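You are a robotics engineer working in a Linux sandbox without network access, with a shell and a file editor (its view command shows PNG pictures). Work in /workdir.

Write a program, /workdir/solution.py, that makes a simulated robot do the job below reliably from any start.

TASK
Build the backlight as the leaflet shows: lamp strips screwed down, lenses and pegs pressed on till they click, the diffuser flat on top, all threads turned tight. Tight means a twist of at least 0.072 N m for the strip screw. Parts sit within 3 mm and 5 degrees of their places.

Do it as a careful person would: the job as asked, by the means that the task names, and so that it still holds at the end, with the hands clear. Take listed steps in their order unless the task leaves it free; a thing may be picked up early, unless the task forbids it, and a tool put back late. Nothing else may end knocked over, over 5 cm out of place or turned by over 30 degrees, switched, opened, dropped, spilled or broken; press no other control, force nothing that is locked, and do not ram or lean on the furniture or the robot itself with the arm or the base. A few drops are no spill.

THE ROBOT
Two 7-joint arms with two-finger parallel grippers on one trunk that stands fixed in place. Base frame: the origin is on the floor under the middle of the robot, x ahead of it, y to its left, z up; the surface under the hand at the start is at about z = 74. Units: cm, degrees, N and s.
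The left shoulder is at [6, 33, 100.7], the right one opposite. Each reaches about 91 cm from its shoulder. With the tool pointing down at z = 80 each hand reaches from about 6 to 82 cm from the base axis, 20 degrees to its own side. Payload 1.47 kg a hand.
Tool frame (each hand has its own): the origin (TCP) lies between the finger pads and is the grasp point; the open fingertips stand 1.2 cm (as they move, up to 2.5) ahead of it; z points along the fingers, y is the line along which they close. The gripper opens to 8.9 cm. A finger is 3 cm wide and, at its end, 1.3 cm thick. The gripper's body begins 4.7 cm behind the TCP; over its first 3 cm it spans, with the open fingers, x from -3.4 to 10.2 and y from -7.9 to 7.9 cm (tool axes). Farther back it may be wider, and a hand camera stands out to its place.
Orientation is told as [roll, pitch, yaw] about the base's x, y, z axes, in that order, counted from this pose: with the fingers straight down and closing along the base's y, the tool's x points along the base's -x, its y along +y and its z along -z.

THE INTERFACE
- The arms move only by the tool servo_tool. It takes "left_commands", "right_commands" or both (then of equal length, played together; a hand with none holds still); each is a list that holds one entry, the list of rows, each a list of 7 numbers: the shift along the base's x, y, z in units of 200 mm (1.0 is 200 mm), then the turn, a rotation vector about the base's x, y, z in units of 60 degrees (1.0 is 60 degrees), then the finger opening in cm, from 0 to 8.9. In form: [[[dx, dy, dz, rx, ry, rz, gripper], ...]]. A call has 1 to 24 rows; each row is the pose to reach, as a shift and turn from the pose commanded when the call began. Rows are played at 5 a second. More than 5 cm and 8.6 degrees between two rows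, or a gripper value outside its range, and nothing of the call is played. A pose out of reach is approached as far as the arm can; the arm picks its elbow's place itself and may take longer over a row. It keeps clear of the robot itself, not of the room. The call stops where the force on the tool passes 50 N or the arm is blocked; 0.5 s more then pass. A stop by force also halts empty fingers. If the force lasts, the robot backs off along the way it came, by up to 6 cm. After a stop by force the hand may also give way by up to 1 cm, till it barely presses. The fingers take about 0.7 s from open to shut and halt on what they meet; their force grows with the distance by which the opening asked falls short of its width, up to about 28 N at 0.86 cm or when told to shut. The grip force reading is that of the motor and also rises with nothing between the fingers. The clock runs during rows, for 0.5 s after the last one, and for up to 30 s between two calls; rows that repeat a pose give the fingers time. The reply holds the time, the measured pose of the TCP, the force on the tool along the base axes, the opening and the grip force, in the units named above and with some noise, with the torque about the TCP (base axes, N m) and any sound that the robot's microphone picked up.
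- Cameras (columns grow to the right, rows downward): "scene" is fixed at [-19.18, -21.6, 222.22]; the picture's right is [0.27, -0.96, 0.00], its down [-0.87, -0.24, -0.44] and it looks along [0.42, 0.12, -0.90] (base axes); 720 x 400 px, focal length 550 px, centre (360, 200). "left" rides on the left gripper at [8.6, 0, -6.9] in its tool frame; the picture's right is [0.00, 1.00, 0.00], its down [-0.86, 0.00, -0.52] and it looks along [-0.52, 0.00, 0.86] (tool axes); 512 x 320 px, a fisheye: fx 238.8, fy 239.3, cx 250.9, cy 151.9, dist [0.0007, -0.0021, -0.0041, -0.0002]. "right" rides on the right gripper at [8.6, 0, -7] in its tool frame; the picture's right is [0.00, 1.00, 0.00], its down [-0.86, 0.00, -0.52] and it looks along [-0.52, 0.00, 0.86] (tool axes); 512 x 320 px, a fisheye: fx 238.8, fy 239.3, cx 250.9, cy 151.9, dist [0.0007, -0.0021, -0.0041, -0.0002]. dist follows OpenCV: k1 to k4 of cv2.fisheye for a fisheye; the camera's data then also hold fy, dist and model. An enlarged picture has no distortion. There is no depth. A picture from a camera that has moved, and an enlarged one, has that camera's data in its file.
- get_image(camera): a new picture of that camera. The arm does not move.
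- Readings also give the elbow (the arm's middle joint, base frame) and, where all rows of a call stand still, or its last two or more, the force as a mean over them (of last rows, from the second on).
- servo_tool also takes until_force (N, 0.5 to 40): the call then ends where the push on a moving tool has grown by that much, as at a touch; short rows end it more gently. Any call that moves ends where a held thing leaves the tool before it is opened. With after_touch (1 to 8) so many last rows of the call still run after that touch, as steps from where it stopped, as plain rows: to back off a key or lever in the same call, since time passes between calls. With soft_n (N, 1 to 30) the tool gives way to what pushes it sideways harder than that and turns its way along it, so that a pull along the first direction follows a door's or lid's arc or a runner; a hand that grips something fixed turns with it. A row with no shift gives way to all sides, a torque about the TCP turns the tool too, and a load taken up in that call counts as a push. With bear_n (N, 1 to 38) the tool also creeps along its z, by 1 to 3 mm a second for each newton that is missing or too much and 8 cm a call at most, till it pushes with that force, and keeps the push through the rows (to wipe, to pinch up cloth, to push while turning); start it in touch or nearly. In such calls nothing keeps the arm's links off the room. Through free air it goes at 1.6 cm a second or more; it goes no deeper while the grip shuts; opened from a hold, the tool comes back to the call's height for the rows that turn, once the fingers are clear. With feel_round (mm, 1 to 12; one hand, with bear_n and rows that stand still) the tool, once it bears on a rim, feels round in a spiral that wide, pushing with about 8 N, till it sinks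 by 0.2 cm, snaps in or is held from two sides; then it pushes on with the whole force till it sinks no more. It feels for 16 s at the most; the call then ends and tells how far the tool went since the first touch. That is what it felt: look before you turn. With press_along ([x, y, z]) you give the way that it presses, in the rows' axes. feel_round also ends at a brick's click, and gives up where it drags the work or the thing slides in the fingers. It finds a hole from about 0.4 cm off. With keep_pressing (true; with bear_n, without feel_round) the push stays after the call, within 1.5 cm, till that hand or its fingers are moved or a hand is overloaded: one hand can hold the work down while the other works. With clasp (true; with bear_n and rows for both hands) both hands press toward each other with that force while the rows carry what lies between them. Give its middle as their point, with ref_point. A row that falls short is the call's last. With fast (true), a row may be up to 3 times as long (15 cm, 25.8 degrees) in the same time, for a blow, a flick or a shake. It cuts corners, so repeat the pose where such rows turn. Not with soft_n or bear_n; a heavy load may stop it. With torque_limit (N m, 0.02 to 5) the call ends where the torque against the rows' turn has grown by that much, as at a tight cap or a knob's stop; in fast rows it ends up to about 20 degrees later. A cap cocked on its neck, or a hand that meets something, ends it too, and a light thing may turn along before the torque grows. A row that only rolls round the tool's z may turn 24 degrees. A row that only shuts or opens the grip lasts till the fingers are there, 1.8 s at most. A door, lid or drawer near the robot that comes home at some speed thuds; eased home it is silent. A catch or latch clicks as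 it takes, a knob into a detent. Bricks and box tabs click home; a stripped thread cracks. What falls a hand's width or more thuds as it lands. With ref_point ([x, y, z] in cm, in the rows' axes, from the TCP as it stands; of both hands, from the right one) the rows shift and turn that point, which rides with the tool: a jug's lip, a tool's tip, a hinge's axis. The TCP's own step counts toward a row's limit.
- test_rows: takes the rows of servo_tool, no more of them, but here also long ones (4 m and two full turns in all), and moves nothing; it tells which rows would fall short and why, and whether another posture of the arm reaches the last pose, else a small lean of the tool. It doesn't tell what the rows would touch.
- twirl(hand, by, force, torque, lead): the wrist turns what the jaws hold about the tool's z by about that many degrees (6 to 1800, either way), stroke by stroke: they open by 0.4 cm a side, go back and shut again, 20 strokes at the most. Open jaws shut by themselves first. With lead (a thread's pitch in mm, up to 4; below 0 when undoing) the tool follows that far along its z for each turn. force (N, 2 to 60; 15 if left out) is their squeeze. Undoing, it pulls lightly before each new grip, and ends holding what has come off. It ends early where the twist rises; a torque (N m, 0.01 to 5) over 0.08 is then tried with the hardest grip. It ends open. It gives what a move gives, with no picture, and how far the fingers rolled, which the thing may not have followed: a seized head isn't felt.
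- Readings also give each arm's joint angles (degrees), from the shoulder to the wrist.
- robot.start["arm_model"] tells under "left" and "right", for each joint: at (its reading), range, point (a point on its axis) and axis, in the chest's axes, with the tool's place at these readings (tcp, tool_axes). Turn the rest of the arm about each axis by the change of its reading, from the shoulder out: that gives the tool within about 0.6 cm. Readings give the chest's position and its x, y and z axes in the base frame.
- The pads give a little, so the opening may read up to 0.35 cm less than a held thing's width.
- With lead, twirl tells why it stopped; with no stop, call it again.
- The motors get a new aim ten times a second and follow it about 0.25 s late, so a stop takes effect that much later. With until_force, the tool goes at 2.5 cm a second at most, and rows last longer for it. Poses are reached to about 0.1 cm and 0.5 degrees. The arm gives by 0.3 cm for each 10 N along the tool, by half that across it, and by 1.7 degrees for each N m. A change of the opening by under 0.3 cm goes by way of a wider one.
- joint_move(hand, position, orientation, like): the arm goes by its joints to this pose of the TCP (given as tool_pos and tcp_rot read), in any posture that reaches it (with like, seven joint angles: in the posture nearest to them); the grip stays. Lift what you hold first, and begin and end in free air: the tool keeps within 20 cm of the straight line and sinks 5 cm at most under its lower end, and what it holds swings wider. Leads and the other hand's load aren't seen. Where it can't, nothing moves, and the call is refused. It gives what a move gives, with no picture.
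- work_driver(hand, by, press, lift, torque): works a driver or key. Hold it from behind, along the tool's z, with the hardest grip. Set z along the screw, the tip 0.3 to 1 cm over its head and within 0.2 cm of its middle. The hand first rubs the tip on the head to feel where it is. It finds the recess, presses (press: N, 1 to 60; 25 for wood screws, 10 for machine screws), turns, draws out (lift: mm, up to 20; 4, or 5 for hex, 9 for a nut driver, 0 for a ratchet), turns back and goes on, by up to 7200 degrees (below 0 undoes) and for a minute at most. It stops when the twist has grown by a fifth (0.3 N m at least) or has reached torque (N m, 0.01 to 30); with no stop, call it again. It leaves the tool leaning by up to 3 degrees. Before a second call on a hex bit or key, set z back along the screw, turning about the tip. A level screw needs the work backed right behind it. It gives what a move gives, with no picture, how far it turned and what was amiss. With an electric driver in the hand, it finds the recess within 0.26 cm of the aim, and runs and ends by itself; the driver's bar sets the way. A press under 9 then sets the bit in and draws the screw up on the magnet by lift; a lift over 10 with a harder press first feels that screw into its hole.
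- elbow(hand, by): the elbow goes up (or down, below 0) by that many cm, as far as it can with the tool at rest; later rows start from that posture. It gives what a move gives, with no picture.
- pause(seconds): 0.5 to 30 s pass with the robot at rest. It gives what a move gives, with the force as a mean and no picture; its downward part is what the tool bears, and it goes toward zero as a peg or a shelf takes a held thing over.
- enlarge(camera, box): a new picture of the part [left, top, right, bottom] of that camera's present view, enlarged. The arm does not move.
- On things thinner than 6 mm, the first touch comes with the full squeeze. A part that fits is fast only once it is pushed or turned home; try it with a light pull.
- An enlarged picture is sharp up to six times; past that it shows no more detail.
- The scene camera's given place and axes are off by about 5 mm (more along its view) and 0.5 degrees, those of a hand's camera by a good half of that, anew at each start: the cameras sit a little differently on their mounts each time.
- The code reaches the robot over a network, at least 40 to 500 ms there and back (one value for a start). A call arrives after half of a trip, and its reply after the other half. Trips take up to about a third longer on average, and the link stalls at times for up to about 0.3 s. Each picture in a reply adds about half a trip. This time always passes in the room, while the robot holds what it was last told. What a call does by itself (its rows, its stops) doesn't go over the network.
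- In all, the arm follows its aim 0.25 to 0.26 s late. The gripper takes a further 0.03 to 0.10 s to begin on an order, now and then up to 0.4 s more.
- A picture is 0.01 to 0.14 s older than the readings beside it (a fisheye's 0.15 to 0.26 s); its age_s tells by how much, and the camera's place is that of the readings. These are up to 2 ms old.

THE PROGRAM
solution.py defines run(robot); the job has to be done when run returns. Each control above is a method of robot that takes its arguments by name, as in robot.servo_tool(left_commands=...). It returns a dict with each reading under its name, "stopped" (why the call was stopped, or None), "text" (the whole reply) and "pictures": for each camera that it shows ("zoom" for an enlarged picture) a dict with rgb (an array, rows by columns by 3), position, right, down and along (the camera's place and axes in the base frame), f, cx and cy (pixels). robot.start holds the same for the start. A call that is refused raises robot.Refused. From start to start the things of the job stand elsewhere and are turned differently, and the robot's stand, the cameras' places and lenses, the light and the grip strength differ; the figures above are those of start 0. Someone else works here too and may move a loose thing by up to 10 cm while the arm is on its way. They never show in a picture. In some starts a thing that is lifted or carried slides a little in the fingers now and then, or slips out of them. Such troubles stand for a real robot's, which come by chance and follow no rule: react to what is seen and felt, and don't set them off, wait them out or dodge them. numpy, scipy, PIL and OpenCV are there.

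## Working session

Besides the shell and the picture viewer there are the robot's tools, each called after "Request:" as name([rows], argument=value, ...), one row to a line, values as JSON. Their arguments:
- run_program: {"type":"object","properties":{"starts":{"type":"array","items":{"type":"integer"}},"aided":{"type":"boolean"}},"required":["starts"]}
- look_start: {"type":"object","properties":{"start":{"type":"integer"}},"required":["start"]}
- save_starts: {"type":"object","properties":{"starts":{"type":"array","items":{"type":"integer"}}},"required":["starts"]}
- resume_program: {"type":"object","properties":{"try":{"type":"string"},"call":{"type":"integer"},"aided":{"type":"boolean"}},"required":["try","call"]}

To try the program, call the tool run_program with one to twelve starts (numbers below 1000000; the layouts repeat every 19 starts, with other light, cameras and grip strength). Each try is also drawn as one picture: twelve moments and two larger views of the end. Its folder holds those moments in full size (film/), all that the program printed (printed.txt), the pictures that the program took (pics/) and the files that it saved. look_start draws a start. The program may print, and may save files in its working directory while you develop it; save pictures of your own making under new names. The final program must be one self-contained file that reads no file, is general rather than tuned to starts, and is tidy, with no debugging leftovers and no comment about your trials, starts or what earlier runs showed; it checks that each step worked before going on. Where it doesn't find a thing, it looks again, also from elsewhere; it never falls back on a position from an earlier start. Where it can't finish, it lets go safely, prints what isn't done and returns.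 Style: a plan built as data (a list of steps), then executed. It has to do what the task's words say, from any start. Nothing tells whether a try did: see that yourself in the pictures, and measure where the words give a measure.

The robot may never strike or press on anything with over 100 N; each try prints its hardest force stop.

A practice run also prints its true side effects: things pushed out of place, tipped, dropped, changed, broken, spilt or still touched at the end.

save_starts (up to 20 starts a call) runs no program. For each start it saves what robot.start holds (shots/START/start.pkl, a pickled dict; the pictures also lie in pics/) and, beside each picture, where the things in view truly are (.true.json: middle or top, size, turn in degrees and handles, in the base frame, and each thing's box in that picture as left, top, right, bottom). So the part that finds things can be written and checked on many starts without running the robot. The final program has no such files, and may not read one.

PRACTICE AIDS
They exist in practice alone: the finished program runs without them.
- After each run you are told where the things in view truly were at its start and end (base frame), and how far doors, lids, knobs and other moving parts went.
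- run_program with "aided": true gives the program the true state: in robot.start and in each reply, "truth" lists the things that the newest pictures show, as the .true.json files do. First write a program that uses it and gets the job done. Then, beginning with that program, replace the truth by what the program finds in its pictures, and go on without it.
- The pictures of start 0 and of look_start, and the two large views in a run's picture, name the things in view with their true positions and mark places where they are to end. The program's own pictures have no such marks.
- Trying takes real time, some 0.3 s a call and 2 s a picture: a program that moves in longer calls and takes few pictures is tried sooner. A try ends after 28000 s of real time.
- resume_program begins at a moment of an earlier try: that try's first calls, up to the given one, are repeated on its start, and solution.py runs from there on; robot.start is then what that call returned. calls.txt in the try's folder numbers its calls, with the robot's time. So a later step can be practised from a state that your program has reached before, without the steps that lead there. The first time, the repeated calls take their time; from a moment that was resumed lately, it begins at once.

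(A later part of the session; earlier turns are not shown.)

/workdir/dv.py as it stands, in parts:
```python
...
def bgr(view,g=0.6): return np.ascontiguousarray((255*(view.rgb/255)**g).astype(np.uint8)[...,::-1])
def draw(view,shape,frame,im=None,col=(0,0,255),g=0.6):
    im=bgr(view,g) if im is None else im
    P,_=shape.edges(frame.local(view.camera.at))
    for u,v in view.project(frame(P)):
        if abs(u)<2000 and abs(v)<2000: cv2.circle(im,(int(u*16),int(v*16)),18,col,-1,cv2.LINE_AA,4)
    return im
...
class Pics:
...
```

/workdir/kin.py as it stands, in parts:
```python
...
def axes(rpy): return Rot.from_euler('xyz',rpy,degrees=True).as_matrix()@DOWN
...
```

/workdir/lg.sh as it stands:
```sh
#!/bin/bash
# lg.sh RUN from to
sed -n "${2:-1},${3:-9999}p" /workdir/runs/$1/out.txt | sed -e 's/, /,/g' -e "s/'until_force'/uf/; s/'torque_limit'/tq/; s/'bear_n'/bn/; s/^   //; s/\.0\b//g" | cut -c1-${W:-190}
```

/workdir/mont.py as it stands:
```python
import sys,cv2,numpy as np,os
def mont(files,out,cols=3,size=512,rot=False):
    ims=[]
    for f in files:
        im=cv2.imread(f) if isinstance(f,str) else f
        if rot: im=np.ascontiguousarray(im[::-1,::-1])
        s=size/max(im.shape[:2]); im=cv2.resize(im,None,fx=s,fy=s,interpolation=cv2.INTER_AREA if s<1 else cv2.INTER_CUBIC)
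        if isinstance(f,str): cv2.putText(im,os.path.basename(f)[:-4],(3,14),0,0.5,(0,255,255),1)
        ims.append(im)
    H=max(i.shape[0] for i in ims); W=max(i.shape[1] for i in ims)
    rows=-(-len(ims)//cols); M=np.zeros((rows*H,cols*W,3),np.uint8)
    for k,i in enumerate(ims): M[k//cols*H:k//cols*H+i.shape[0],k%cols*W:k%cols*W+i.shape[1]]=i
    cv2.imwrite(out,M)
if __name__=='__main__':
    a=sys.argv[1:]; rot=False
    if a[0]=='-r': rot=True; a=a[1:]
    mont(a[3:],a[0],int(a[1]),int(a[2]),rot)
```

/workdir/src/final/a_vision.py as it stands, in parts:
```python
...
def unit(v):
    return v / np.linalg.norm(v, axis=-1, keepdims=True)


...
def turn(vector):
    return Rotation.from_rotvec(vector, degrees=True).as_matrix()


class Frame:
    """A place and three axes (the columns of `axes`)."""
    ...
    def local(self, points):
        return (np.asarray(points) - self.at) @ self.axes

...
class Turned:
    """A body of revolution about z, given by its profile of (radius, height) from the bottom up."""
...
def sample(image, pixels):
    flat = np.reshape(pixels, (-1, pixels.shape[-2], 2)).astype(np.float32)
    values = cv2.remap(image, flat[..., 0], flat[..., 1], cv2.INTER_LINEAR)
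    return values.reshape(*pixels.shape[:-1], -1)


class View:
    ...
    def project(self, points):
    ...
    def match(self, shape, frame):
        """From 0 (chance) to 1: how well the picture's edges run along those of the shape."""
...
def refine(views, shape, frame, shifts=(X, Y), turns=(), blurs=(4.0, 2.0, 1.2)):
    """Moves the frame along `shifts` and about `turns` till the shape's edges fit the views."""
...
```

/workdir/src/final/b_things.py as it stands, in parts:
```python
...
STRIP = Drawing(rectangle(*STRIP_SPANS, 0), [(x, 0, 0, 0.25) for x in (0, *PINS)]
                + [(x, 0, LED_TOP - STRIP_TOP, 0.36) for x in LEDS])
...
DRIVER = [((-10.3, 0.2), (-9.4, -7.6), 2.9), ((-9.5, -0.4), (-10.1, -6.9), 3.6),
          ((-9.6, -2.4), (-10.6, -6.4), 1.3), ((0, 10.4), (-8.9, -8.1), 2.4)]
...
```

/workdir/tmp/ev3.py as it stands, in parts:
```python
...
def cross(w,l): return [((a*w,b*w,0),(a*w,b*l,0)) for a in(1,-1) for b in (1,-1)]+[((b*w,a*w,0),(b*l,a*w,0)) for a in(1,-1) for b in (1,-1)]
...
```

```bash
cd /workdir; W=200 ./lg.sh 029_start13 1 62; echo ------; W=200 ./lg.sh 029_start14 32 56
```

```text
== find the pan and set the cameras right ()
locate PAN [3] [0.64] [41.99,-21.51,74.88] y-89.7 t0 TRUE [42.3,-21] [74,78] -90 0
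sight PAN_MARKS [4] [0.48] [42.25,-21.02,74.88] y-90.1 t0 d [0.27,0.49,0] TRUE [42.3,-21] [74,78] -90 0
> l {uf: 3} [42.27,-21.02,77.34,0.4,0.1,-56.3] F [-1,0.1,0.5] w 0 STOP
floor 74.91
calibrated left 21 [-0.02,0,1.02,0.48,-0.1,-0.01,0.04,0.1,0.04] [0.01,0.02,0.05]
calibrated right 21 [-0.2,0.18,0.21,-0.07,0.02,0.13,-0.09,-0,0.01] [0.01,0.02,0.03]
locate MAT [15] [0.95] [44.77,11.6,74.03] y-0 t0
-- done; call 34 t 78.5 rt 117
== lay a lamp strip on its pins (4.5,)
locate STRIP [16] [0.89] [44.68,20.84,76.03] y0.5 t0 TRUE [44.8,20.7] [75.6,76.6] 0 0
sight STRIP [17] [0.92] [44.69,20.85,76.03] y-0 t0 d [0.01,0.01,0] TRUE [44.8,20.7] [75.6,76.6] 0 0
sight STRIP [18] [0.88] [44.9,20.75,76.03] y-0 t0 d [0.21,-0.09,0] TRUE [44.8,20.7] [75.6,76.6] 0 0
strip STRIP [17,18] [0.89,0.96] [44.72,20.77,75.79] y0 t0 TRUE [44.8,20.7] [75.6,76.6] 0 0
> r {uf: 4} [44.86,20.82,79.41,-0.2,0.1,0] F [-0.4,0.8,0] w 2.55 
settled 3 [-0,-0.07,0.01,0.2,0.03,0]
> r {uf: 3} [44.68,20.76,77.9,0.3,-0.1,0] F [-0.2,0.4,0] w 2.55 
settled 0 [0.04,0.01,0.04,-0.3,0.23,0]
grasp 1.8 1.8 [0.04,-0,2.11]
> r {uf: 4.5} [44.71,20.65,81,0.4,0.3,0.1] F [0.7,-0.5,-0.4] w 1.8 
> r {} [45.79,0.79,81.99,0.4,-0.3,-42.5] F [1.9,-1.5,0.4] w 0.77 STOP stopped in row 9 (right hand): the held thing left the tool; the commanded pose is now the measured one
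!! MISHAP lay a lamp strip on its pins the right hand lost what it held
> r {uf: 5} [45.32,1.18,84.93,0.3,-0.1,-42] F [0.5,0.3,0.8] w 0.77 
locate PAN [19] [0.8] [42.29,-20.95,74.91] y-90 t0 TRUE [42.3,-21] [74,78] -90 0
sight PAN_MARKS [20] [0.95] [42.28,-20.94,74.91] y-90 t0 d [-0.01,0.01,0] TRUE [42.3,-21] [74,78] -90 0
== lay a lamp strip on its pins (4.5,)
locate STRIP [21] [0.4] [50.9,-23.1,76.03] y90.3 t0
locate STRIP [22] [0.9] [47.49,5.9,75.47] y-26.7 t1 TRUE [47.5,5.9] [74.8,76.8] -27 8
sight STRIP [23] [0.94] [47.45,5.94,75.47] y-26.7 t1 d [-0.03,0.04,0] TRUE [47.5,5.9] [74.8,76.8] -27 8
sight STRIP [24] [0.84] [47.39,5.87,75.47] y-26.7 t1 d [-0.06,-0.07,0] TRUE [47.5,5.9] [74.8,76.8] -27 8
strip STRIP [23,24] [0.92,0.94] [47.44,5.88,75.51] y-26.6 t1 TRUE [47.5,5.9] [74.8,76.8] -27 8
> r {uf: 4} [44.92,7.12,79.37,0.2,1.2,-26.8] F [0.1,0.2,-0.5] w 2.54 
settled 2 [0.03,-0.01,-0.07,-0.2,-0.23,-0.26]
> r {uf: 3} [44.82,7.12,77.65,-0.3,1.1,-26.7] F [0.3,0.6,-0.7] w 2.54 
settled 3 [0.05,0.04,-0,0,-0.03,0.04]
grasp 1.31 1.8 [3.03,-0,2.15]
!! MISHAP lay a lamp strip on its pins the fingers did not shut on the thing as they should
> r {uf: 5} [44.81,7.15,80.72,0.3,1.4,-26.7] F [-0.2,-0.1,0] w 2.85 
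locate PAN [25] [0.8] [42.29,-20.97,74.91] y-90 t0 TRUE [42.3,-21] [74,78] -90 0
sight PAN_MARKS [26] [0.94] [42.28,-20.93,74.91] y-90 t0 d [-0.01,0.04,0] TRUE [42.3,-21] [74,78] -90 0
== lay a lamp strip on its pins (4.5,)
locate STRIP [27] [0.36] [50.88,-23.06,76.03] y90.4 t0
locate STRIP [28] [0.87] [44.94,17.49,76.03] y0.1 t0 TRUE [44.9,17.5] [75.6,76.6] 0 0
sight STRIP [29] [0.92] [44.79,17.56,76.03] y0.2 t0 d [-0.15,0.07,0] TRUE [44.9,17.5] [75.6,76.6] 0 0
sight STRIP [30] [0.87] [45.03,17.54,76.03] y0.2 t0 d [0.23,-0.02,0] TRUE [44.9,17.5] [75.6,76.6] 0 0
strip STRIP [29,30] [0.93,0.96] [44.82,17.54,75.79] y0.2 t0 TRUE [44.9,17.5] [75.6,76.6] 0 0
> r {uf: 4} [44.75,17.69,79.52,0.1,0.4,0.3] F [0,-0.3,-0.2] w 2.54 
settled 1 [0.05,-0.02,-0.07,0,0.17,-0.05]
> r {uf: 3} [44.91,17.58,77.93,-0.1,-0.1,0.2] F [0.3,0.3,-0.4] w 2.54 
settled 2 [-0.04,0.01,0.01,0.1,0.17,0.45]
grasp 1.78 1.8 [-0.05,-0,2.14]
> r {uf: 4.5} [44.75,17.54,81.03,0,-0.1,-0.3] F [-0.6,-0.7,0.3] w 1.78 
> r {} [46.58,-17.96,81.77,0.1,0.2,-83.1] F [0.4,-0.8,-2] w 0.78 STOP stopped in row 16 (right hand): the held thing left the tool; the commanded pose is now the measured one
!! MISHAP lay a lamp strip on its pins the right hand lost what it held
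> r {uf: 5} [46.6,-17.72,84.92,0.2,0.2,-82.6] F [-0.8,-0.2,0.6] w 0.78 
locate PAN [31] [0.83] [42.28,-20.97,74.91] y-90 t0 TRUE [42.3,-21] [74,78] -90 0
sight PAN_MARKS [32] [0.88] [42.26,-20.95,74.91] y-90 t0 d [-0.01,0.02,0] TRUE [42.3,-21] [74,78] -90 0
> r {uf: 5} [41.84,-13.94,104.33,0.1,-18.8,-86.8] F [0.3,0.7,-0.7] w 8.86 
------
== lay a lamp strip on its pins (-4.5,)
locate STRIP [23] [0.88] [44.78,20.91,76.03] y-0.2 t0 TRUE [44.8,20.8] [75.6,76.6] 0 0
sight STRIP [24] [0.92] [44.79,20.94,76.03] y-0.1 t0 d [0,0.03,0] TRUE [44.8,20.8] [75.6,76.6] 0 0
sight STRIP [25] [0.8] [44.59,20.9,76.03] y-0.1 t0 d [-0.2,-0.04,0] TRUE [44.8,20.8] [75.6,76.6] 0 0
strip STRIP [24,25] [0.93,0.92] [44.79,20.91,75.8] y-0.2 t0 TRUE [44.8,20.8] [75.6,76.6] 0 0
> r {uf: 4} [44.73,20.94,79.63,-0.2,-0.2,180] F [-0.1,-1.1,0.2] w 2.58 
settled 1 [-0.01,-0.03,-0.09,-0.3,0.22,-0.06]
> r {uf: 3} [44.87,20.89,77.9,-0.1,0.3,180] F [0.2,0.6,0.5] w 2.58 
settled 2 [0.05,0,-0.03,0.2,0.12,0.34]
grasp 1.83 1.8 [-0.06,-0,2.18]
> r {uf: 4.5} [44.8,20.87,80.91,-0.2,-0.2,179.4] F [0.4,-0.4,-0.3] w 1.83 
sight HOLE [26] [0.96] [39.92,-17.43,74.91] y0 t0 d [0.06,-0.09,0]
sight STRIP [27] [0.88] [35.7,-21.84,79.62] y-86 t0 d [0.06,0.11,0] TRUE [35.6,-21.9] [79.3,80.5] -86 0
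held strip STRIP [27] [0.88] [35.7,-21.84,79.62] y-86 t0 d [0.06,0.11,0] TRUE [35.6,-21.9] [79.3,80.5] -86 0
settled 5 [0.06,-0.06,0.07,-0.1,-0.12,-0.03]
> r {uf: 3} [35.62,-22.26,77.78,-0.2,0,93.4] F [-0.6,0.3,1.3] w 1.83 STOP
strip height [-0.04,0.02,0.49]
locate PAN [28] [0.87] [40.14,-21.84,74.91] y-86.2 t0 TRUE [40.2,-22] [74,78] -86 0
sight PAN_MARKS [29] [0.79] [40.15,-21.86,74.91] y-86.2 t0 d [0.01,-0.03,0] TRUE [40.2,-22] [74,78] -86 0
sight STRIP [29] [0.85] [35.55,-22.21,75.11] y-86.7 t0 d [-0.11,-0.05,0] TRUE [35.6,-22.3] [74.9,76.5] -86 1
strip ends [0.04,0.23]
!! MISHAP lay a lamp strip on its pins the strip is off its pins
> r {uf: 5} [44,-27.69,104.49,0.1,-19.1,122.8] F [-0.3,-0.3,0] w 8.88 
locate PAN [30] [0.86] [40.15,-21.84,74.91] y-86.2 t0 TRUE [40.2,-22] [74,78] -86 0
sight PAN_MARKS [31] [0.78] [40.16,-21.84,74.91] y-86.2 t0 d [0.01,-0.01,0] TRUE [40.2,-22] [74,78] -86 0
```

```bash
cd /workdir; for s in 7 8 10; do echo == $s; grep "^X" runs/029_start$s/out.txt | sed -e 's/, /,/g' | cut -c1-200; done; ls runs/029_start8; grep -h "twirl" runs/029_start8/out.txt | cut -c1-400
```

```text
== 7
X push G 28.0 w 0.88 [(np.float64(0.46),2.8),(np.float64(0.46),4.0),(np.float64(0.45),4.8),(np.float64(0.45),9.8),(np.float64(0.43),9.9),(np.float64(0.41),11.0),(np.float64(0.38),12.3),(np.float64(0.3
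X push G 19.8 w 0.86 [(np.float64(0.36),2.7),(np.float64(0.35),4.6),(np.float64(0.35),5.9),(np.float64(0.34),7.3),(np.float64(0.34),11.6),(np.float64(0.33),11.5),(np.float64(0.29),13.0),(np.float64(0.
X push G 28.4 w 0.88 [(np.float64(0.4),2.4),(np.float64(0.4),4.8),(np.float64(0.39),4.9),(np.float64(0.38),7.1),(np.float64(0.37),7.8),(np.float64(0.36),11.6),(np.float64(0.34),11.2),(np.float64(0.33)
X stroke 0 G 27.7 w 0.9 [(-91.0,74.0),(-38.0,74.7)]
X stroke 0 G 27.7 w 0.88 [(-91.0,74.0),(25.0,74.6)]
X stroke 0 G 27.9 w 0.86 [(-91.0,74.0),(86.0,74.6)]
X stroke 0 G 28.2 w 0.9 [(-91.0,74.0),(146.0,74.5)]
X stroke 0.65 G 17.5 w 0.9 [(-91.0,74.0),(-150.0,74.4)]
X stroke 0.65 G 7.4 w 0.87 [(-91.0,74.0),(-6.0,74.4)]
X stroke 0.65 G 5.4 w 0.88 [(-91.0,74.0),(-8.0,74.4)]
X stroke 0.65 G 4.0 w 0.89 [(-91.0,74.0),(-10.0,74.4)]
X stroke 0.65 G 3.9 w 0.87 [(-91.0,74.0),(-11.0,74.4)]
X stroke 0.45 G 9.9 w 0.85 [(-91.0,74.0),(-17.0,74.4)]
X stroke 0.45 G 10.1 w 0.88 [(-91.0,74.0),(-21.0,74.4)]
X stroke 0.45 G 19.1 w 0.88 [(-91.0,74.0),(-33.0,74.4)]
X stroke 0.22 G 16.9 w 0.87 [(-91.0,74.0),(-38.0,74.4)]
X stroke 0.22 G 17.5 w 0.87 [(-91.0,74.0),(-40.0,74.4)]
X stroke 0.22 G 16.4 w 0.88 [(-91.0,74.0),(-43.0,74.4)]
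X stroke 0 G 27.8 w 0.88 [(-91.0,74.0),(-45.0,74.4)]
X stroke 0 G 27.6 w 0.88 [(-91.0,74.0),(-48.0,74.4)]
X stroke 0 G 27.7 w 0.88 [(-91.0,74.0),(-48.0,74.4)]
X stroke 0 G 28.5 w 0.88 [(-91.0,74.0),(-52.0,74.4)]
X stroke 0 G 28.1 w 0.91 [(-91.0,74.0),(-53.0,74.4)]
X stroke 0 G 28.4 w 0.9 [(-91.0,74.0),(-53.0,74.4)]
X twist 0.06 True
X twist 0.07 True
X twist 0.07 True
X twist 0.08 False
X twist 0.09 False
== 8
X push G 25.6 w 0.93 [(np.float64(0.43),3.5),(np.float64(0.43),4.7),(np.float64(0.42),8.2),(np.float64(0.4),10.5),(np.float64(0.32),13.3),(np.float64(0.3),17.3),(np.float64(0.28),16.7),(np.float64(0.2
X push G 15.2 w 0.9 [(np.float64(0.42),2.4),(np.float64(0.42),5.5),(np.float64(0.4),7.2),(np.float64(0.32),6.8),(np.float64(0.3),9.6),(np.float64(0.28),13.3),(np.float64(0.23),12.5),(np.float64(0.21),
X push G 26.2 w 0.92 [(np.float64(0.47),5.7),(np.float64(0.46),8.7),(np.float64(0.44),9.4),(np.float64(0.42),12.6),(np.float64(0.35),14.6),(np.float64(0.33),15.5),(np.float64(0.29),17.7),(np.float64(0
X stroke 0 G 25.9 w 0.91 [(-90.0,74.0),(142.0,74.7)]
X stroke 0 G 25.6 w 0.9 [(-90.0,74.0),(-149.0,74.6)]
X stroke 0 G 25.8 w 0.87 [(-90.0,74.0),(-84.0,74.6)]
X stroke 0 G 26.0 w 0.88 [(-90.0,74.0),(-22.0,74.5)]
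X stroke 0.65 G 16.9 w 0.88 [(-90.0,74.0),(42.0,74.4)]
X stroke 0.65 G 17.6 w 0.9 [(-90.0,74.0),(159.0,74.4)]
X stroke 0.65 G 9.3 w 0.87 [(-91.0,74.0),(157.0,74.4)]
X stroke 0.65 G 7.5 w 0.89 [(-91.0,74.0),(147.0,74.4)]
X stroke 0.65 G 18.0 w 0.85 [(-91.0,74.0),(142.0,74.4)]
X stroke 0.45 G 15.3 w 0.88 [(-91.0,74.0),(141.0,74.4)]
X stroke 0.45 G 14.8 w 0.88 [(-91.0,74.0),(138.0,74.4)]
X stroke 0.45 G 14.1 w 0.89 [(-91.0,74.0),(135.0,74.4)]
X stroke 0.22 G 14.0 w 0.91 [(-91.0,74.0),(133.0,74.4)]
X stroke 0.22 G 15.8 w 0.85 [(-91.0,74.0),(131.0,74.4)]
X stroke 0.22 G 15.3 w 0.91 [(-91.0,74.0),(130.0,74.4)]
X stroke 0 G 25.9 w 0.86 [(-91.0,74.0),(129.0,74.4)]
X stroke 0 G 25.9 w 0.9 [(-91.0,74.0),(125.0,74.4)]
X stroke 0 G 26.1 w 0.88 [(-91.0,74.0),(120.0,74.4)]
X stroke 0 G 25.5 w 0.88 [(-91.0,74.0),(119.0,74.4)]
X stroke 0 G 25.7 w 0.9 [(-91.0,74.0),(118.0,74.4)]
X stroke 0 G 25.6 w 0.89 [(-91.0,74.0),(118.0,74.4)]
X twist 0.06 False
X twist 0.07 False
X twist 0.07 False
X twist 0.08 False
X twist 0.09 False
== 10
X push G 21.9 w 0.88 [(np.float64(0.43),4.9),(np.float64(0.43),6.6),(np.float64(0.42),9.3),(np.float64(0.41),11.7),(np.float64(0.39),11.8),(np.float64(0.37),13.1),(np.float64(0.36),15.1),(np.float64(0
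X push G 9.3 w 0.92 [(np.float64(0.44),4.9),(np.float64(0.34),6.1),(np.float64(0.33),8.2),(np.float64(0.31),10.7),(np.float64(0.27),11.0),(np.float64(0.24),14.1),(np.float64(0.23),14.4),(np.float64(0.
X push G 22.1 w 0.85 [(np.float64(0.43),2.6),(np.float64(0.42),5.4),(np.float64(0.41),9.2),(np.float64(0.39),9.4),(np.float64(0.36),10.7),(np.float64(0.35),14.1),(np.float64(0.33),15.0),(np.float64(0.
X stroke 0 G 21.8 w 0.93 [(-91.0,74.0),(-160.0,74.7)]
X stroke 0 G 22.0 w 0.88 [(-92.0,74.0),(-96.0,74.6)]
X stroke 0 G 22.5 w 0.87 [(-92.0,74.0),(-32.0,74.6)]
X stroke 0 G 21.8 w 0.88 [(-92.0,74.0),(28.0,74.5)]
X stroke 0.65 G 5.9 w 0.89 [(-92.0,74.0),(107.0,74.4)]
X stroke 0.65 G 5.9 w 0.88 [(-92.0,74.0),(-131.0,74.4)]
X stroke 0.65 G 14.1 w 0.89 [(-92.0,74.0),(-162.0,74.4)]
X stroke 0.65 G 5.0 w 0.88 [(-92.0,74.0),(-162.0,74.4)]
X stroke 0.65 G 15.6 w 0.87 [(-92.0,74.0),(-172.0,74.4)]
X stroke 0.45 G 9.9 w 0.86 [(-92.0,74.0),(-174.0,74.4)]
X stroke 0.45 G 10.3 w 0.85 [(-92.0,74.0),(-174.0,74.4)]
X stroke 0.45 G 10.2 w 0.88 [(-92.0,74.0),(-175.0,74.4)]
X stroke 0.22 G 17.1 w 0.89 [(-92.0,74.0),(-178.0,74.4)]
X stroke 0.22 G 16.9 w 0.88 [(-92.0,74.0),(180.0,74.4)]
X stroke 0.22 G 16.9 w 0.86 [(-92.0,74.0),(178.0,74.4)]
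X stroke 0 G 21.8 w 0.87 [(-92.0,74.0),(175.0,74.4)]
X stroke 0 G 21.9 w 0.87 [(-92.0,74.0),(172.0,74.4)]
X stroke 0 G 22.5 w 0.87 [(-92.0,74.0),(170.0,74.4)]
X stroke 0 G 21.6 w 0.88 [(-92.0,74.0),(169.0,74.4)]
X stroke 0 G 22.0 w 0.87 [(-92.0,74.0),(168.0,74.4)]
X stroke 0 G 21.7 w 0.92 [(-93.0,74.0),(167.0,74.4)]
X twist 0.06 True
X twist 0.07 False
X twist 0.07 False
X twist 0.08 False
X twist 0.09 False
calls.txt
film
film.png
fits.pkl
out.txt
pics
pics.pkl
printed.txt
solution.py
states.txt
   twirl 0.06 ['fingers rolled: 60.0', 'strokes: 1']
   twirl 0.07 ['fingers rolled: 60.0', 'strokes: 1']
   twirl 0.07 ['fingers rolled: 60.0', 'strokes: 1']
   twirl 0.08 ['fingers rolled: 60.0', 'strokes: 1']
   twirl 0.09 ['fingers rolled: 60.0', 'strokes: 1']
```

```bash
cd /workdir; cat dv.py; python3 - <<E
from dv import *
P=Pics('029_start16')
print({k:(v['rgb'].shape if hasattr(v['rgb'],'shape') else 0) for k,v in P.items()} if hasattr(P,'items') else type(P))
E
W=200 ./lg.sh 029_start16 8 30; ls runs/029_start16/pics | tail -5
```

```text
import sys,pickle,glob,time,os; sys.path.insert(0,'/workdir')
for _f in sorted(glob.glob('/workdir/src/final/[a-f]_*.py')): exec(compile(open(_f).read(),_f,'exec'))
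from mont import mont
def log(*a): pass
def note(*a): pass
def bgr(view,g=0.6): return np.ascontiguousarray((255*(view.rgb/255)**g).astype(np.uint8)[...,::-1])
def draw(view,shape,frame,im=None,col=(0,0,255),g=0.6):
    im=bgr(view,g) if im is None else im
    P,_=shape.edges(frame.local(view.camera.at))
    for u,v in view.project(frame(P)):
        if abs(u)<2000 and abs(v)<2000: cv2.circle(im,(int(u*16),int(v*16)),18,col,-1,cv2.LINE_AA,4)
    return im
def loadall(f):
    out=[]
    if not os.path.exists(f): return out
    with open(f,'rb') as h:
        while True:
            try: out.append(pickle.load(h))
            except Exception: return out
def rundir(run): return glob.glob(f'/workdir/runs/{run}')[0] if '_' in run else run
class Pics:
    def __init__(s,run): s.d={p['id']:p for p in loadall(rundir(run)+'/pics.pkl')}; s.fits=loadall(rundir(run)+'/fits.pkl')
    def __getitem__(s,i):
        p=dict(s.d[i]); p['rgb']=cv2.imdecode(p['rgb'],1); return View(p,p['fix'] if np.ndim(p['fix']) else np.zeros(6))
def shape_of(n): return Drawing(circles=[(*h,.25) for h in PAN_HOLES]) if n=='PAN_MARKS' else globals()[n.upper()]
<class 'dv.Pics'>
locate MAT [15] [0.92] [44.72,11.61,74.03] y-0.1 t0
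-- done; call 34 t 77 rt 110
== exp ()
X truth ['backlight pan','diffuser plate','lamp strip','lamp strip','lamp lens','lamp lens','lamp lens','lamp lens','lamp lens','lamp lens','lamp lens','lamp lens','support peg','support peg','support
> r {uf: 4} [39.81,3.3,79.53,0.2,0.1,-0.2] F [0.2,0,1.4] w 5.01 
settled 5 [0.02,-0.05,0.03,0.1,0.3,-0.37]
> r {uf: 3} [39.79,3.13,78.19,-0.2,0.2,-0] F [-0.1,-1,-0.8] w 5.01 
settled 3 [0.05,0.03,0,-0.1,0.1,0.33]
X short -0
X w 3.41
> r {uf: 6} [39.62,3.06,80.98,0.1,0,0.2] F [-0.6,-0.6,-1.2] w 3.41 
X lift False [-0.6,-0.1,-0.5] 3.41
> r {uf: 3} [39.67,2.99,78.17,0.1,-0.1,0.2] F [-0.1,0.7,0.4] w 3.41 STOP
-- done; call 54 t 104.4 rt 136
> r {uf: 5} [39.59,2.98,87.04,0.1,-0.1,0.2] F [0.3,0.9,0.2] w 4.99 
043_zoom.png
046_zoom.json
046_zoom.png
064_zoom.json
064_zoom.png
```

```bash
cd /workdir; python3 - <<E
from dv import *
P=Pics('029_start16')
print(sorted(P.d))
ims=[bgr(P[i]) for i in (15,16,17)]
print([i.shape for i in ims])
cv2.imwrite('tmp/a.png',np.hstack([cv2.resize(i,(int(i.shape[1]*560/i.shape[0]),560)) for i in ims[:2]]))
E
```

```text
[1, 2, 3, 4, 5, 6, 7, 8, 9, 10, 11, 12, 13, 14, 15, 16, 17]
[(512, 512, 3), (512, 512, 3), (512, 512, 3)]
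```

View /workdir/tmp/a.png

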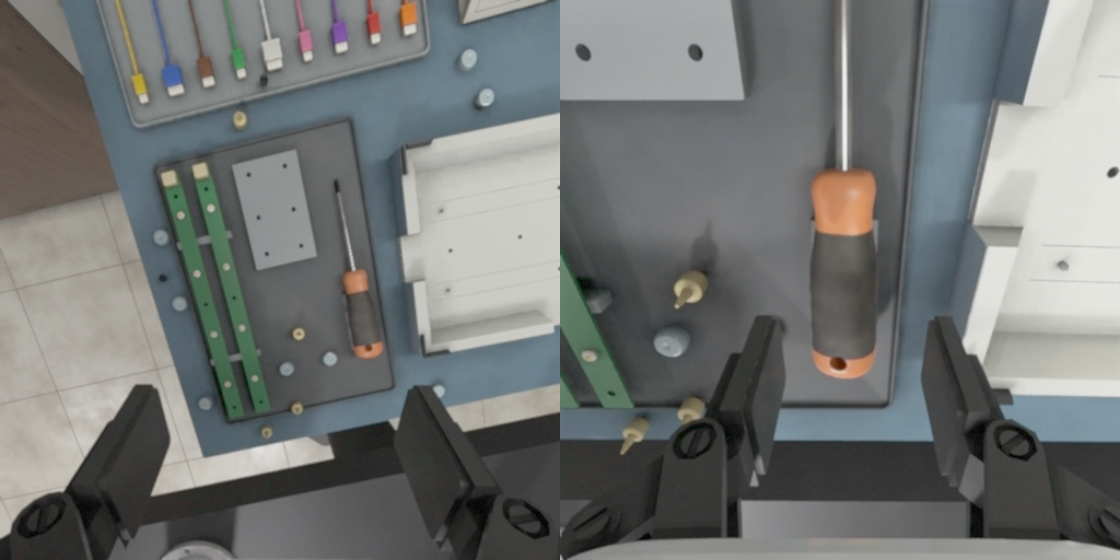

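```bash
cd /workdir; for d in runs/0*; do if [ -f $d/out.txt ]; then n=$(grep -c "lost what it held\|has slid" $d/out.txt); g=$(grep -c "^   grasp [0-9]" $d/out.txt); if [ $g -gt 0 ]; then echo -n "$(basename $d):g$g"; if [ $n -gt 0 ]; then echo -n "["; awk '/^   grasp [0-9]/{g++} /lost what it held/{printf "L%d ",g} /has slid/{printf "S%d ",g}' $d/out.txt; echo -n "]"; fi; echo -n " "; fi; fi; done; echo; grep -h "held " runs/027_start{5,12,0,2,3,6,7,8,10,15}/out.txt | grep " d \[" | awk '{for(i=1;i<=NF;i++) if($i=="d") print $2,$(i+1),$(i+2)}' | tr -d '[],' | awk '{d=sqrt($2*$2+$3*$3); if(d>0.25) print $0}' | tr '\n' ';'
```

```text
018_start12:g2 018_start4:g2 018_start7:g2 019_start0:g9 019_start4:g16 019_start5:g4[L2 ] 019_start7:g6 020_start1:g1 020_start10:g21 020_start11:g5 020_start2:g11 020_start3:g4[L2 ] 020_start6:g1 021_start4:g1 022_start1:g1[L1 ] 022_start10:g3 022_start2:g2 023_start1:g1 023_start14:g1 023_start2:g3 023_start6:g1 024_start0:g4[S2 ] 024_start12:g3[S1 ] 024_start13:g1 024_start7:g3[S1 ] 024_start8:g3[S1 ] 024_start9:g1 026_start0:g5 026_start12:g4[L2 ] 026_start13:g1 026_start7:g5[L4 L5 ] 026_start8:g4[L2 ] 026_start9:g1 027_start0:g10 027_start1:g19 027_start10:g3 027_start12:g14[L6 ] 027_start15:g8 027_start16:g18 027_start2:g7 027_start3:g4[L3 ] 027_start5:g7 027_start6:g2 027_start7:g3 027_start8:g3 028_start10:g2 028_start12:g2 028_start15:g3 028_start16:g3 028_start2:g2 028_start7:g3 028_start8:g2 028_start9:g1 029_start0:g5 029_start10:g2 029_start12:g3 029_start13:g3[L1 L3 ] 029_start14:g29[L5 ] 029_start15:g3 029_start17:g4 029_start2:g6 029_start5:g4 029_start7:g2 029_start8:g2 
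lens 0.03 0.29;
```

```bash
cd /workdir; python3 - <<E
from dv import *
P=Pics('029_start16')
prof=[(0,0),(0.06,0),(0.29,1.0),(0.29,10),(1.0,10),(1.35,10.5),(1.35,12.6),(1.7,14),(1.7,19),(1.45,20.2),(0.9,20.6),(0,20.6)]
D=Turned([(r,h-16) for r,h in prof])
mat=[f for f in P.fits if f[1]=='MAT'][0]; mat=Frame(mat[3],mat[4])
f=mat@Frame([-5.7,-8.5,2.0],turn(Y*-90))
V=[P[15],P[16]]
f=refine(V,D,f,(X,Y,Z),(Y,Z))
print(mat.local(f.at),f.tilt,[v.match(D,f) for v in V])
out=[]
for v in V+[P[17]]:
    g=np.mgrid[-17:6:0.02,-2.5:2.5:0.02].T
    up=unit(v.camera.at-f.at); side=unit(np.cross(f.axes[:,2],up))
    pts=f.at+g[...,:1]*f.axes[:,2]+g[...,1:]*side
    im=sample(bgr(v),v.project(pts)).copy()
    for k in range(-16,6): cv2.line(im,(int((k+17)*50),0),(int((k+17)*50),12),(0,0,255)); cv2.putText(im,str(k+16),(int((k+17)*50)+2,22),0,0.4,(0,0,255))
    for s in 1,-1: cv2.polylines(im,[np.array([((h+1)*50,125+s*r*50) for r,h in prof],np.int32)],False,(0,255,0))
    out.append(im)
cv2.imwrite('tmp/a.png',np.vstack(out[:2]))
E
```

```text
[-6.08841555 -8.25829126  1.67548098] 86.54915932155969 [np.float64(0.7862983954385151), np.float64(0.7590561785927834)]
```

View /workdir/tmp/a.png

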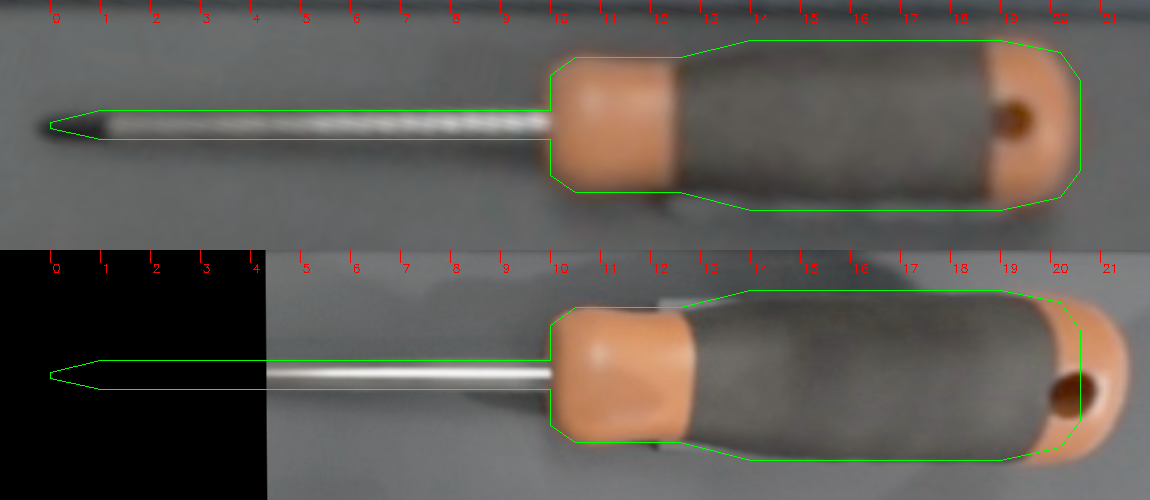

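```bash
cd /workdir; cp -r src/final src/final_029; cat ed.py
python3 - <<E
from dv import *
P=Pics('029_start13')
ims=[]
for i in (23,24):
    v=P[i]; f=[f for f in P.fits if f[0]=='strip' and f[2]==[23,24]][0]
    ims.append(draw(v,STRIP,Frame(f[3],f[4])))
ims+= [bgr(P[31])]
mont(ims,'tmp/a.png',3,512)
E
```

```text
def sub(f,a,b,cnt=1):
    p='/workdir/src/final/'+f; s=open(p).read(); assert a in s,(f,a); open(p,'w').write(s.replace(a,b,cnt))
def between(f,a,b,new):
    p='/workdir/src/final/'+f; s=open(p).read(); i=s.index(a); j=s.index(b,i); open(p,'w').write(s[:i]+new+s[j:])
```

View /workdir/tmp/a.png

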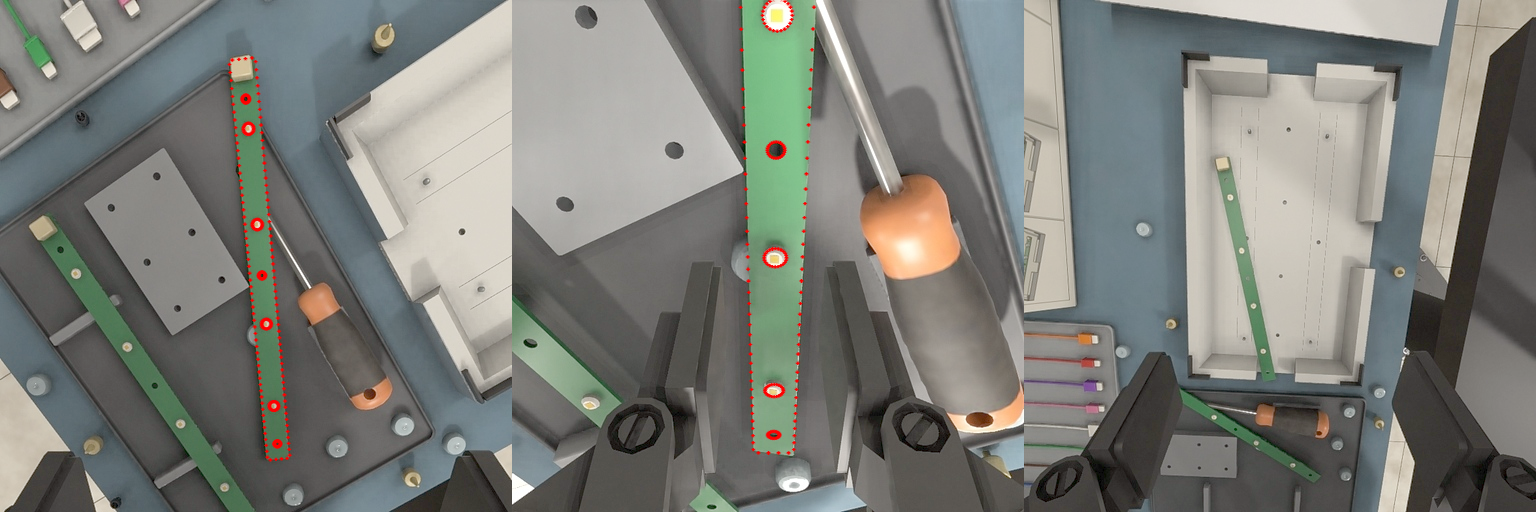

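```bash
cd /workdir; cat tmp/plan.py | head -30; python3 - <<E
import json,glob,numpy as np
for s in range(19):
    T={}
    for f in glob.glob(f'shots/{s}/**/*.true.json',recursive=True):
        d=json.load(open(f)); d=d if isinstance(d,list) else d.get('things',d)
        for t in d: T[t['name'],tuple(t['centre'])]=t
    S=[t for t in T.values() if 'strip' in t['name'] and 'screw' not in t['name']]
    if not S: print(s,'no strip'); continue
    c=np.array(max(S,key=lambda t:t['centre'][1])['centre'][:2]); m=c-[0,9.2 if len(S)==2 else 7.5]
    out=[]
    for t in T.values():
        p=np.array(t['centre'][:2])-m
        if t['name'] in('lamp lens','support peg','strip screw') and abs(p[0]+3.4)<6 and abs(p[1]+8.5)<6: out.append((t['name'][-4:],p.round(1).tolist()))
    print(s,len(S),m.round(1),out)
E
```

```text
from dv import *
L=pickle.load(open('tmp/layouts.pkl','rb'))
SH={'lamp lens':LENS,'support peg':PEG,'strip screw':SCREW}
def fake(s):
    T=L[s]; j=object.__new__(Picker); j.table=74.; j.fitted=[]
    o=np.mean([t['centre'] for t in T if t['name']=='lamp strip'],0); j.mat=Frame([o[0],o[1]-7.5,74])
    p=[t for t in T if 'pan' in t['name']][0]; j.pan=Frame([*p['centre'][:2],74.88],turn(Z*p['yaw']))
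    j.sightings=[Sighting(SH[t['name']],Frame([*t['centre'][:2],j.ground(np.array(t['centre']))+SH[t['name']].foot]),.9) for t in T if t['name'] in SH]
    arms=[]
    for side in 'left','right':
        a=object.__new__(Arm); a.side=side; a.sign=1 if side=='left' else -1; a.shoulder=np.array([6,33*a.sign,100.7]); a.pose=np.zeros(6); a.reaches=lambda *t:True; arms.append(a)
    j.left,j.right=j.arms=arms; j.active=j.left
    return j
0 2 [39.8 21.5] []
1 2 [44.8 26.5] []
2 2 [39.8 16.5] [('crew', [-2.2, -4.4])]
3 2 [44.8 21.5] []
4 2 [44.8 26.5] [('lens', [-1.2, -3.5]), ('lens', [-4.5, -3.0])]
5 2 [44.8 11.5] [('lens', [-7.0, -3.3])]
6 2 [49.8 16.5] [('lens', [-0.3, -2.9]), ('lens', [-7.8, -2.6])]
7 2 [44.8 16.5] []
8 2 [39.8 11.5] [('lens', [1.1, -2.7])]
9 2 [49.8 16.5] []
10 2 [44.8  6.5] []
11 2 [44.8  6.5] [('lens', [1.2, -3.0])]
12 2 [39.8 16.5] [('crew', [-5.2, -4.4])]
13 2 [44.8 11.5] [('lens', [-1.0, -3.1])]
14 2 [44.8 11.5] [('lens', [1.5, -3.1])]
15 2 [44.8 26.5] []
16 2 [44.8 11.5] []
17 2 [39.8  6.5] [('lens', [-4.4, -2.7])]
18 2 [44.8 26.5] []
```

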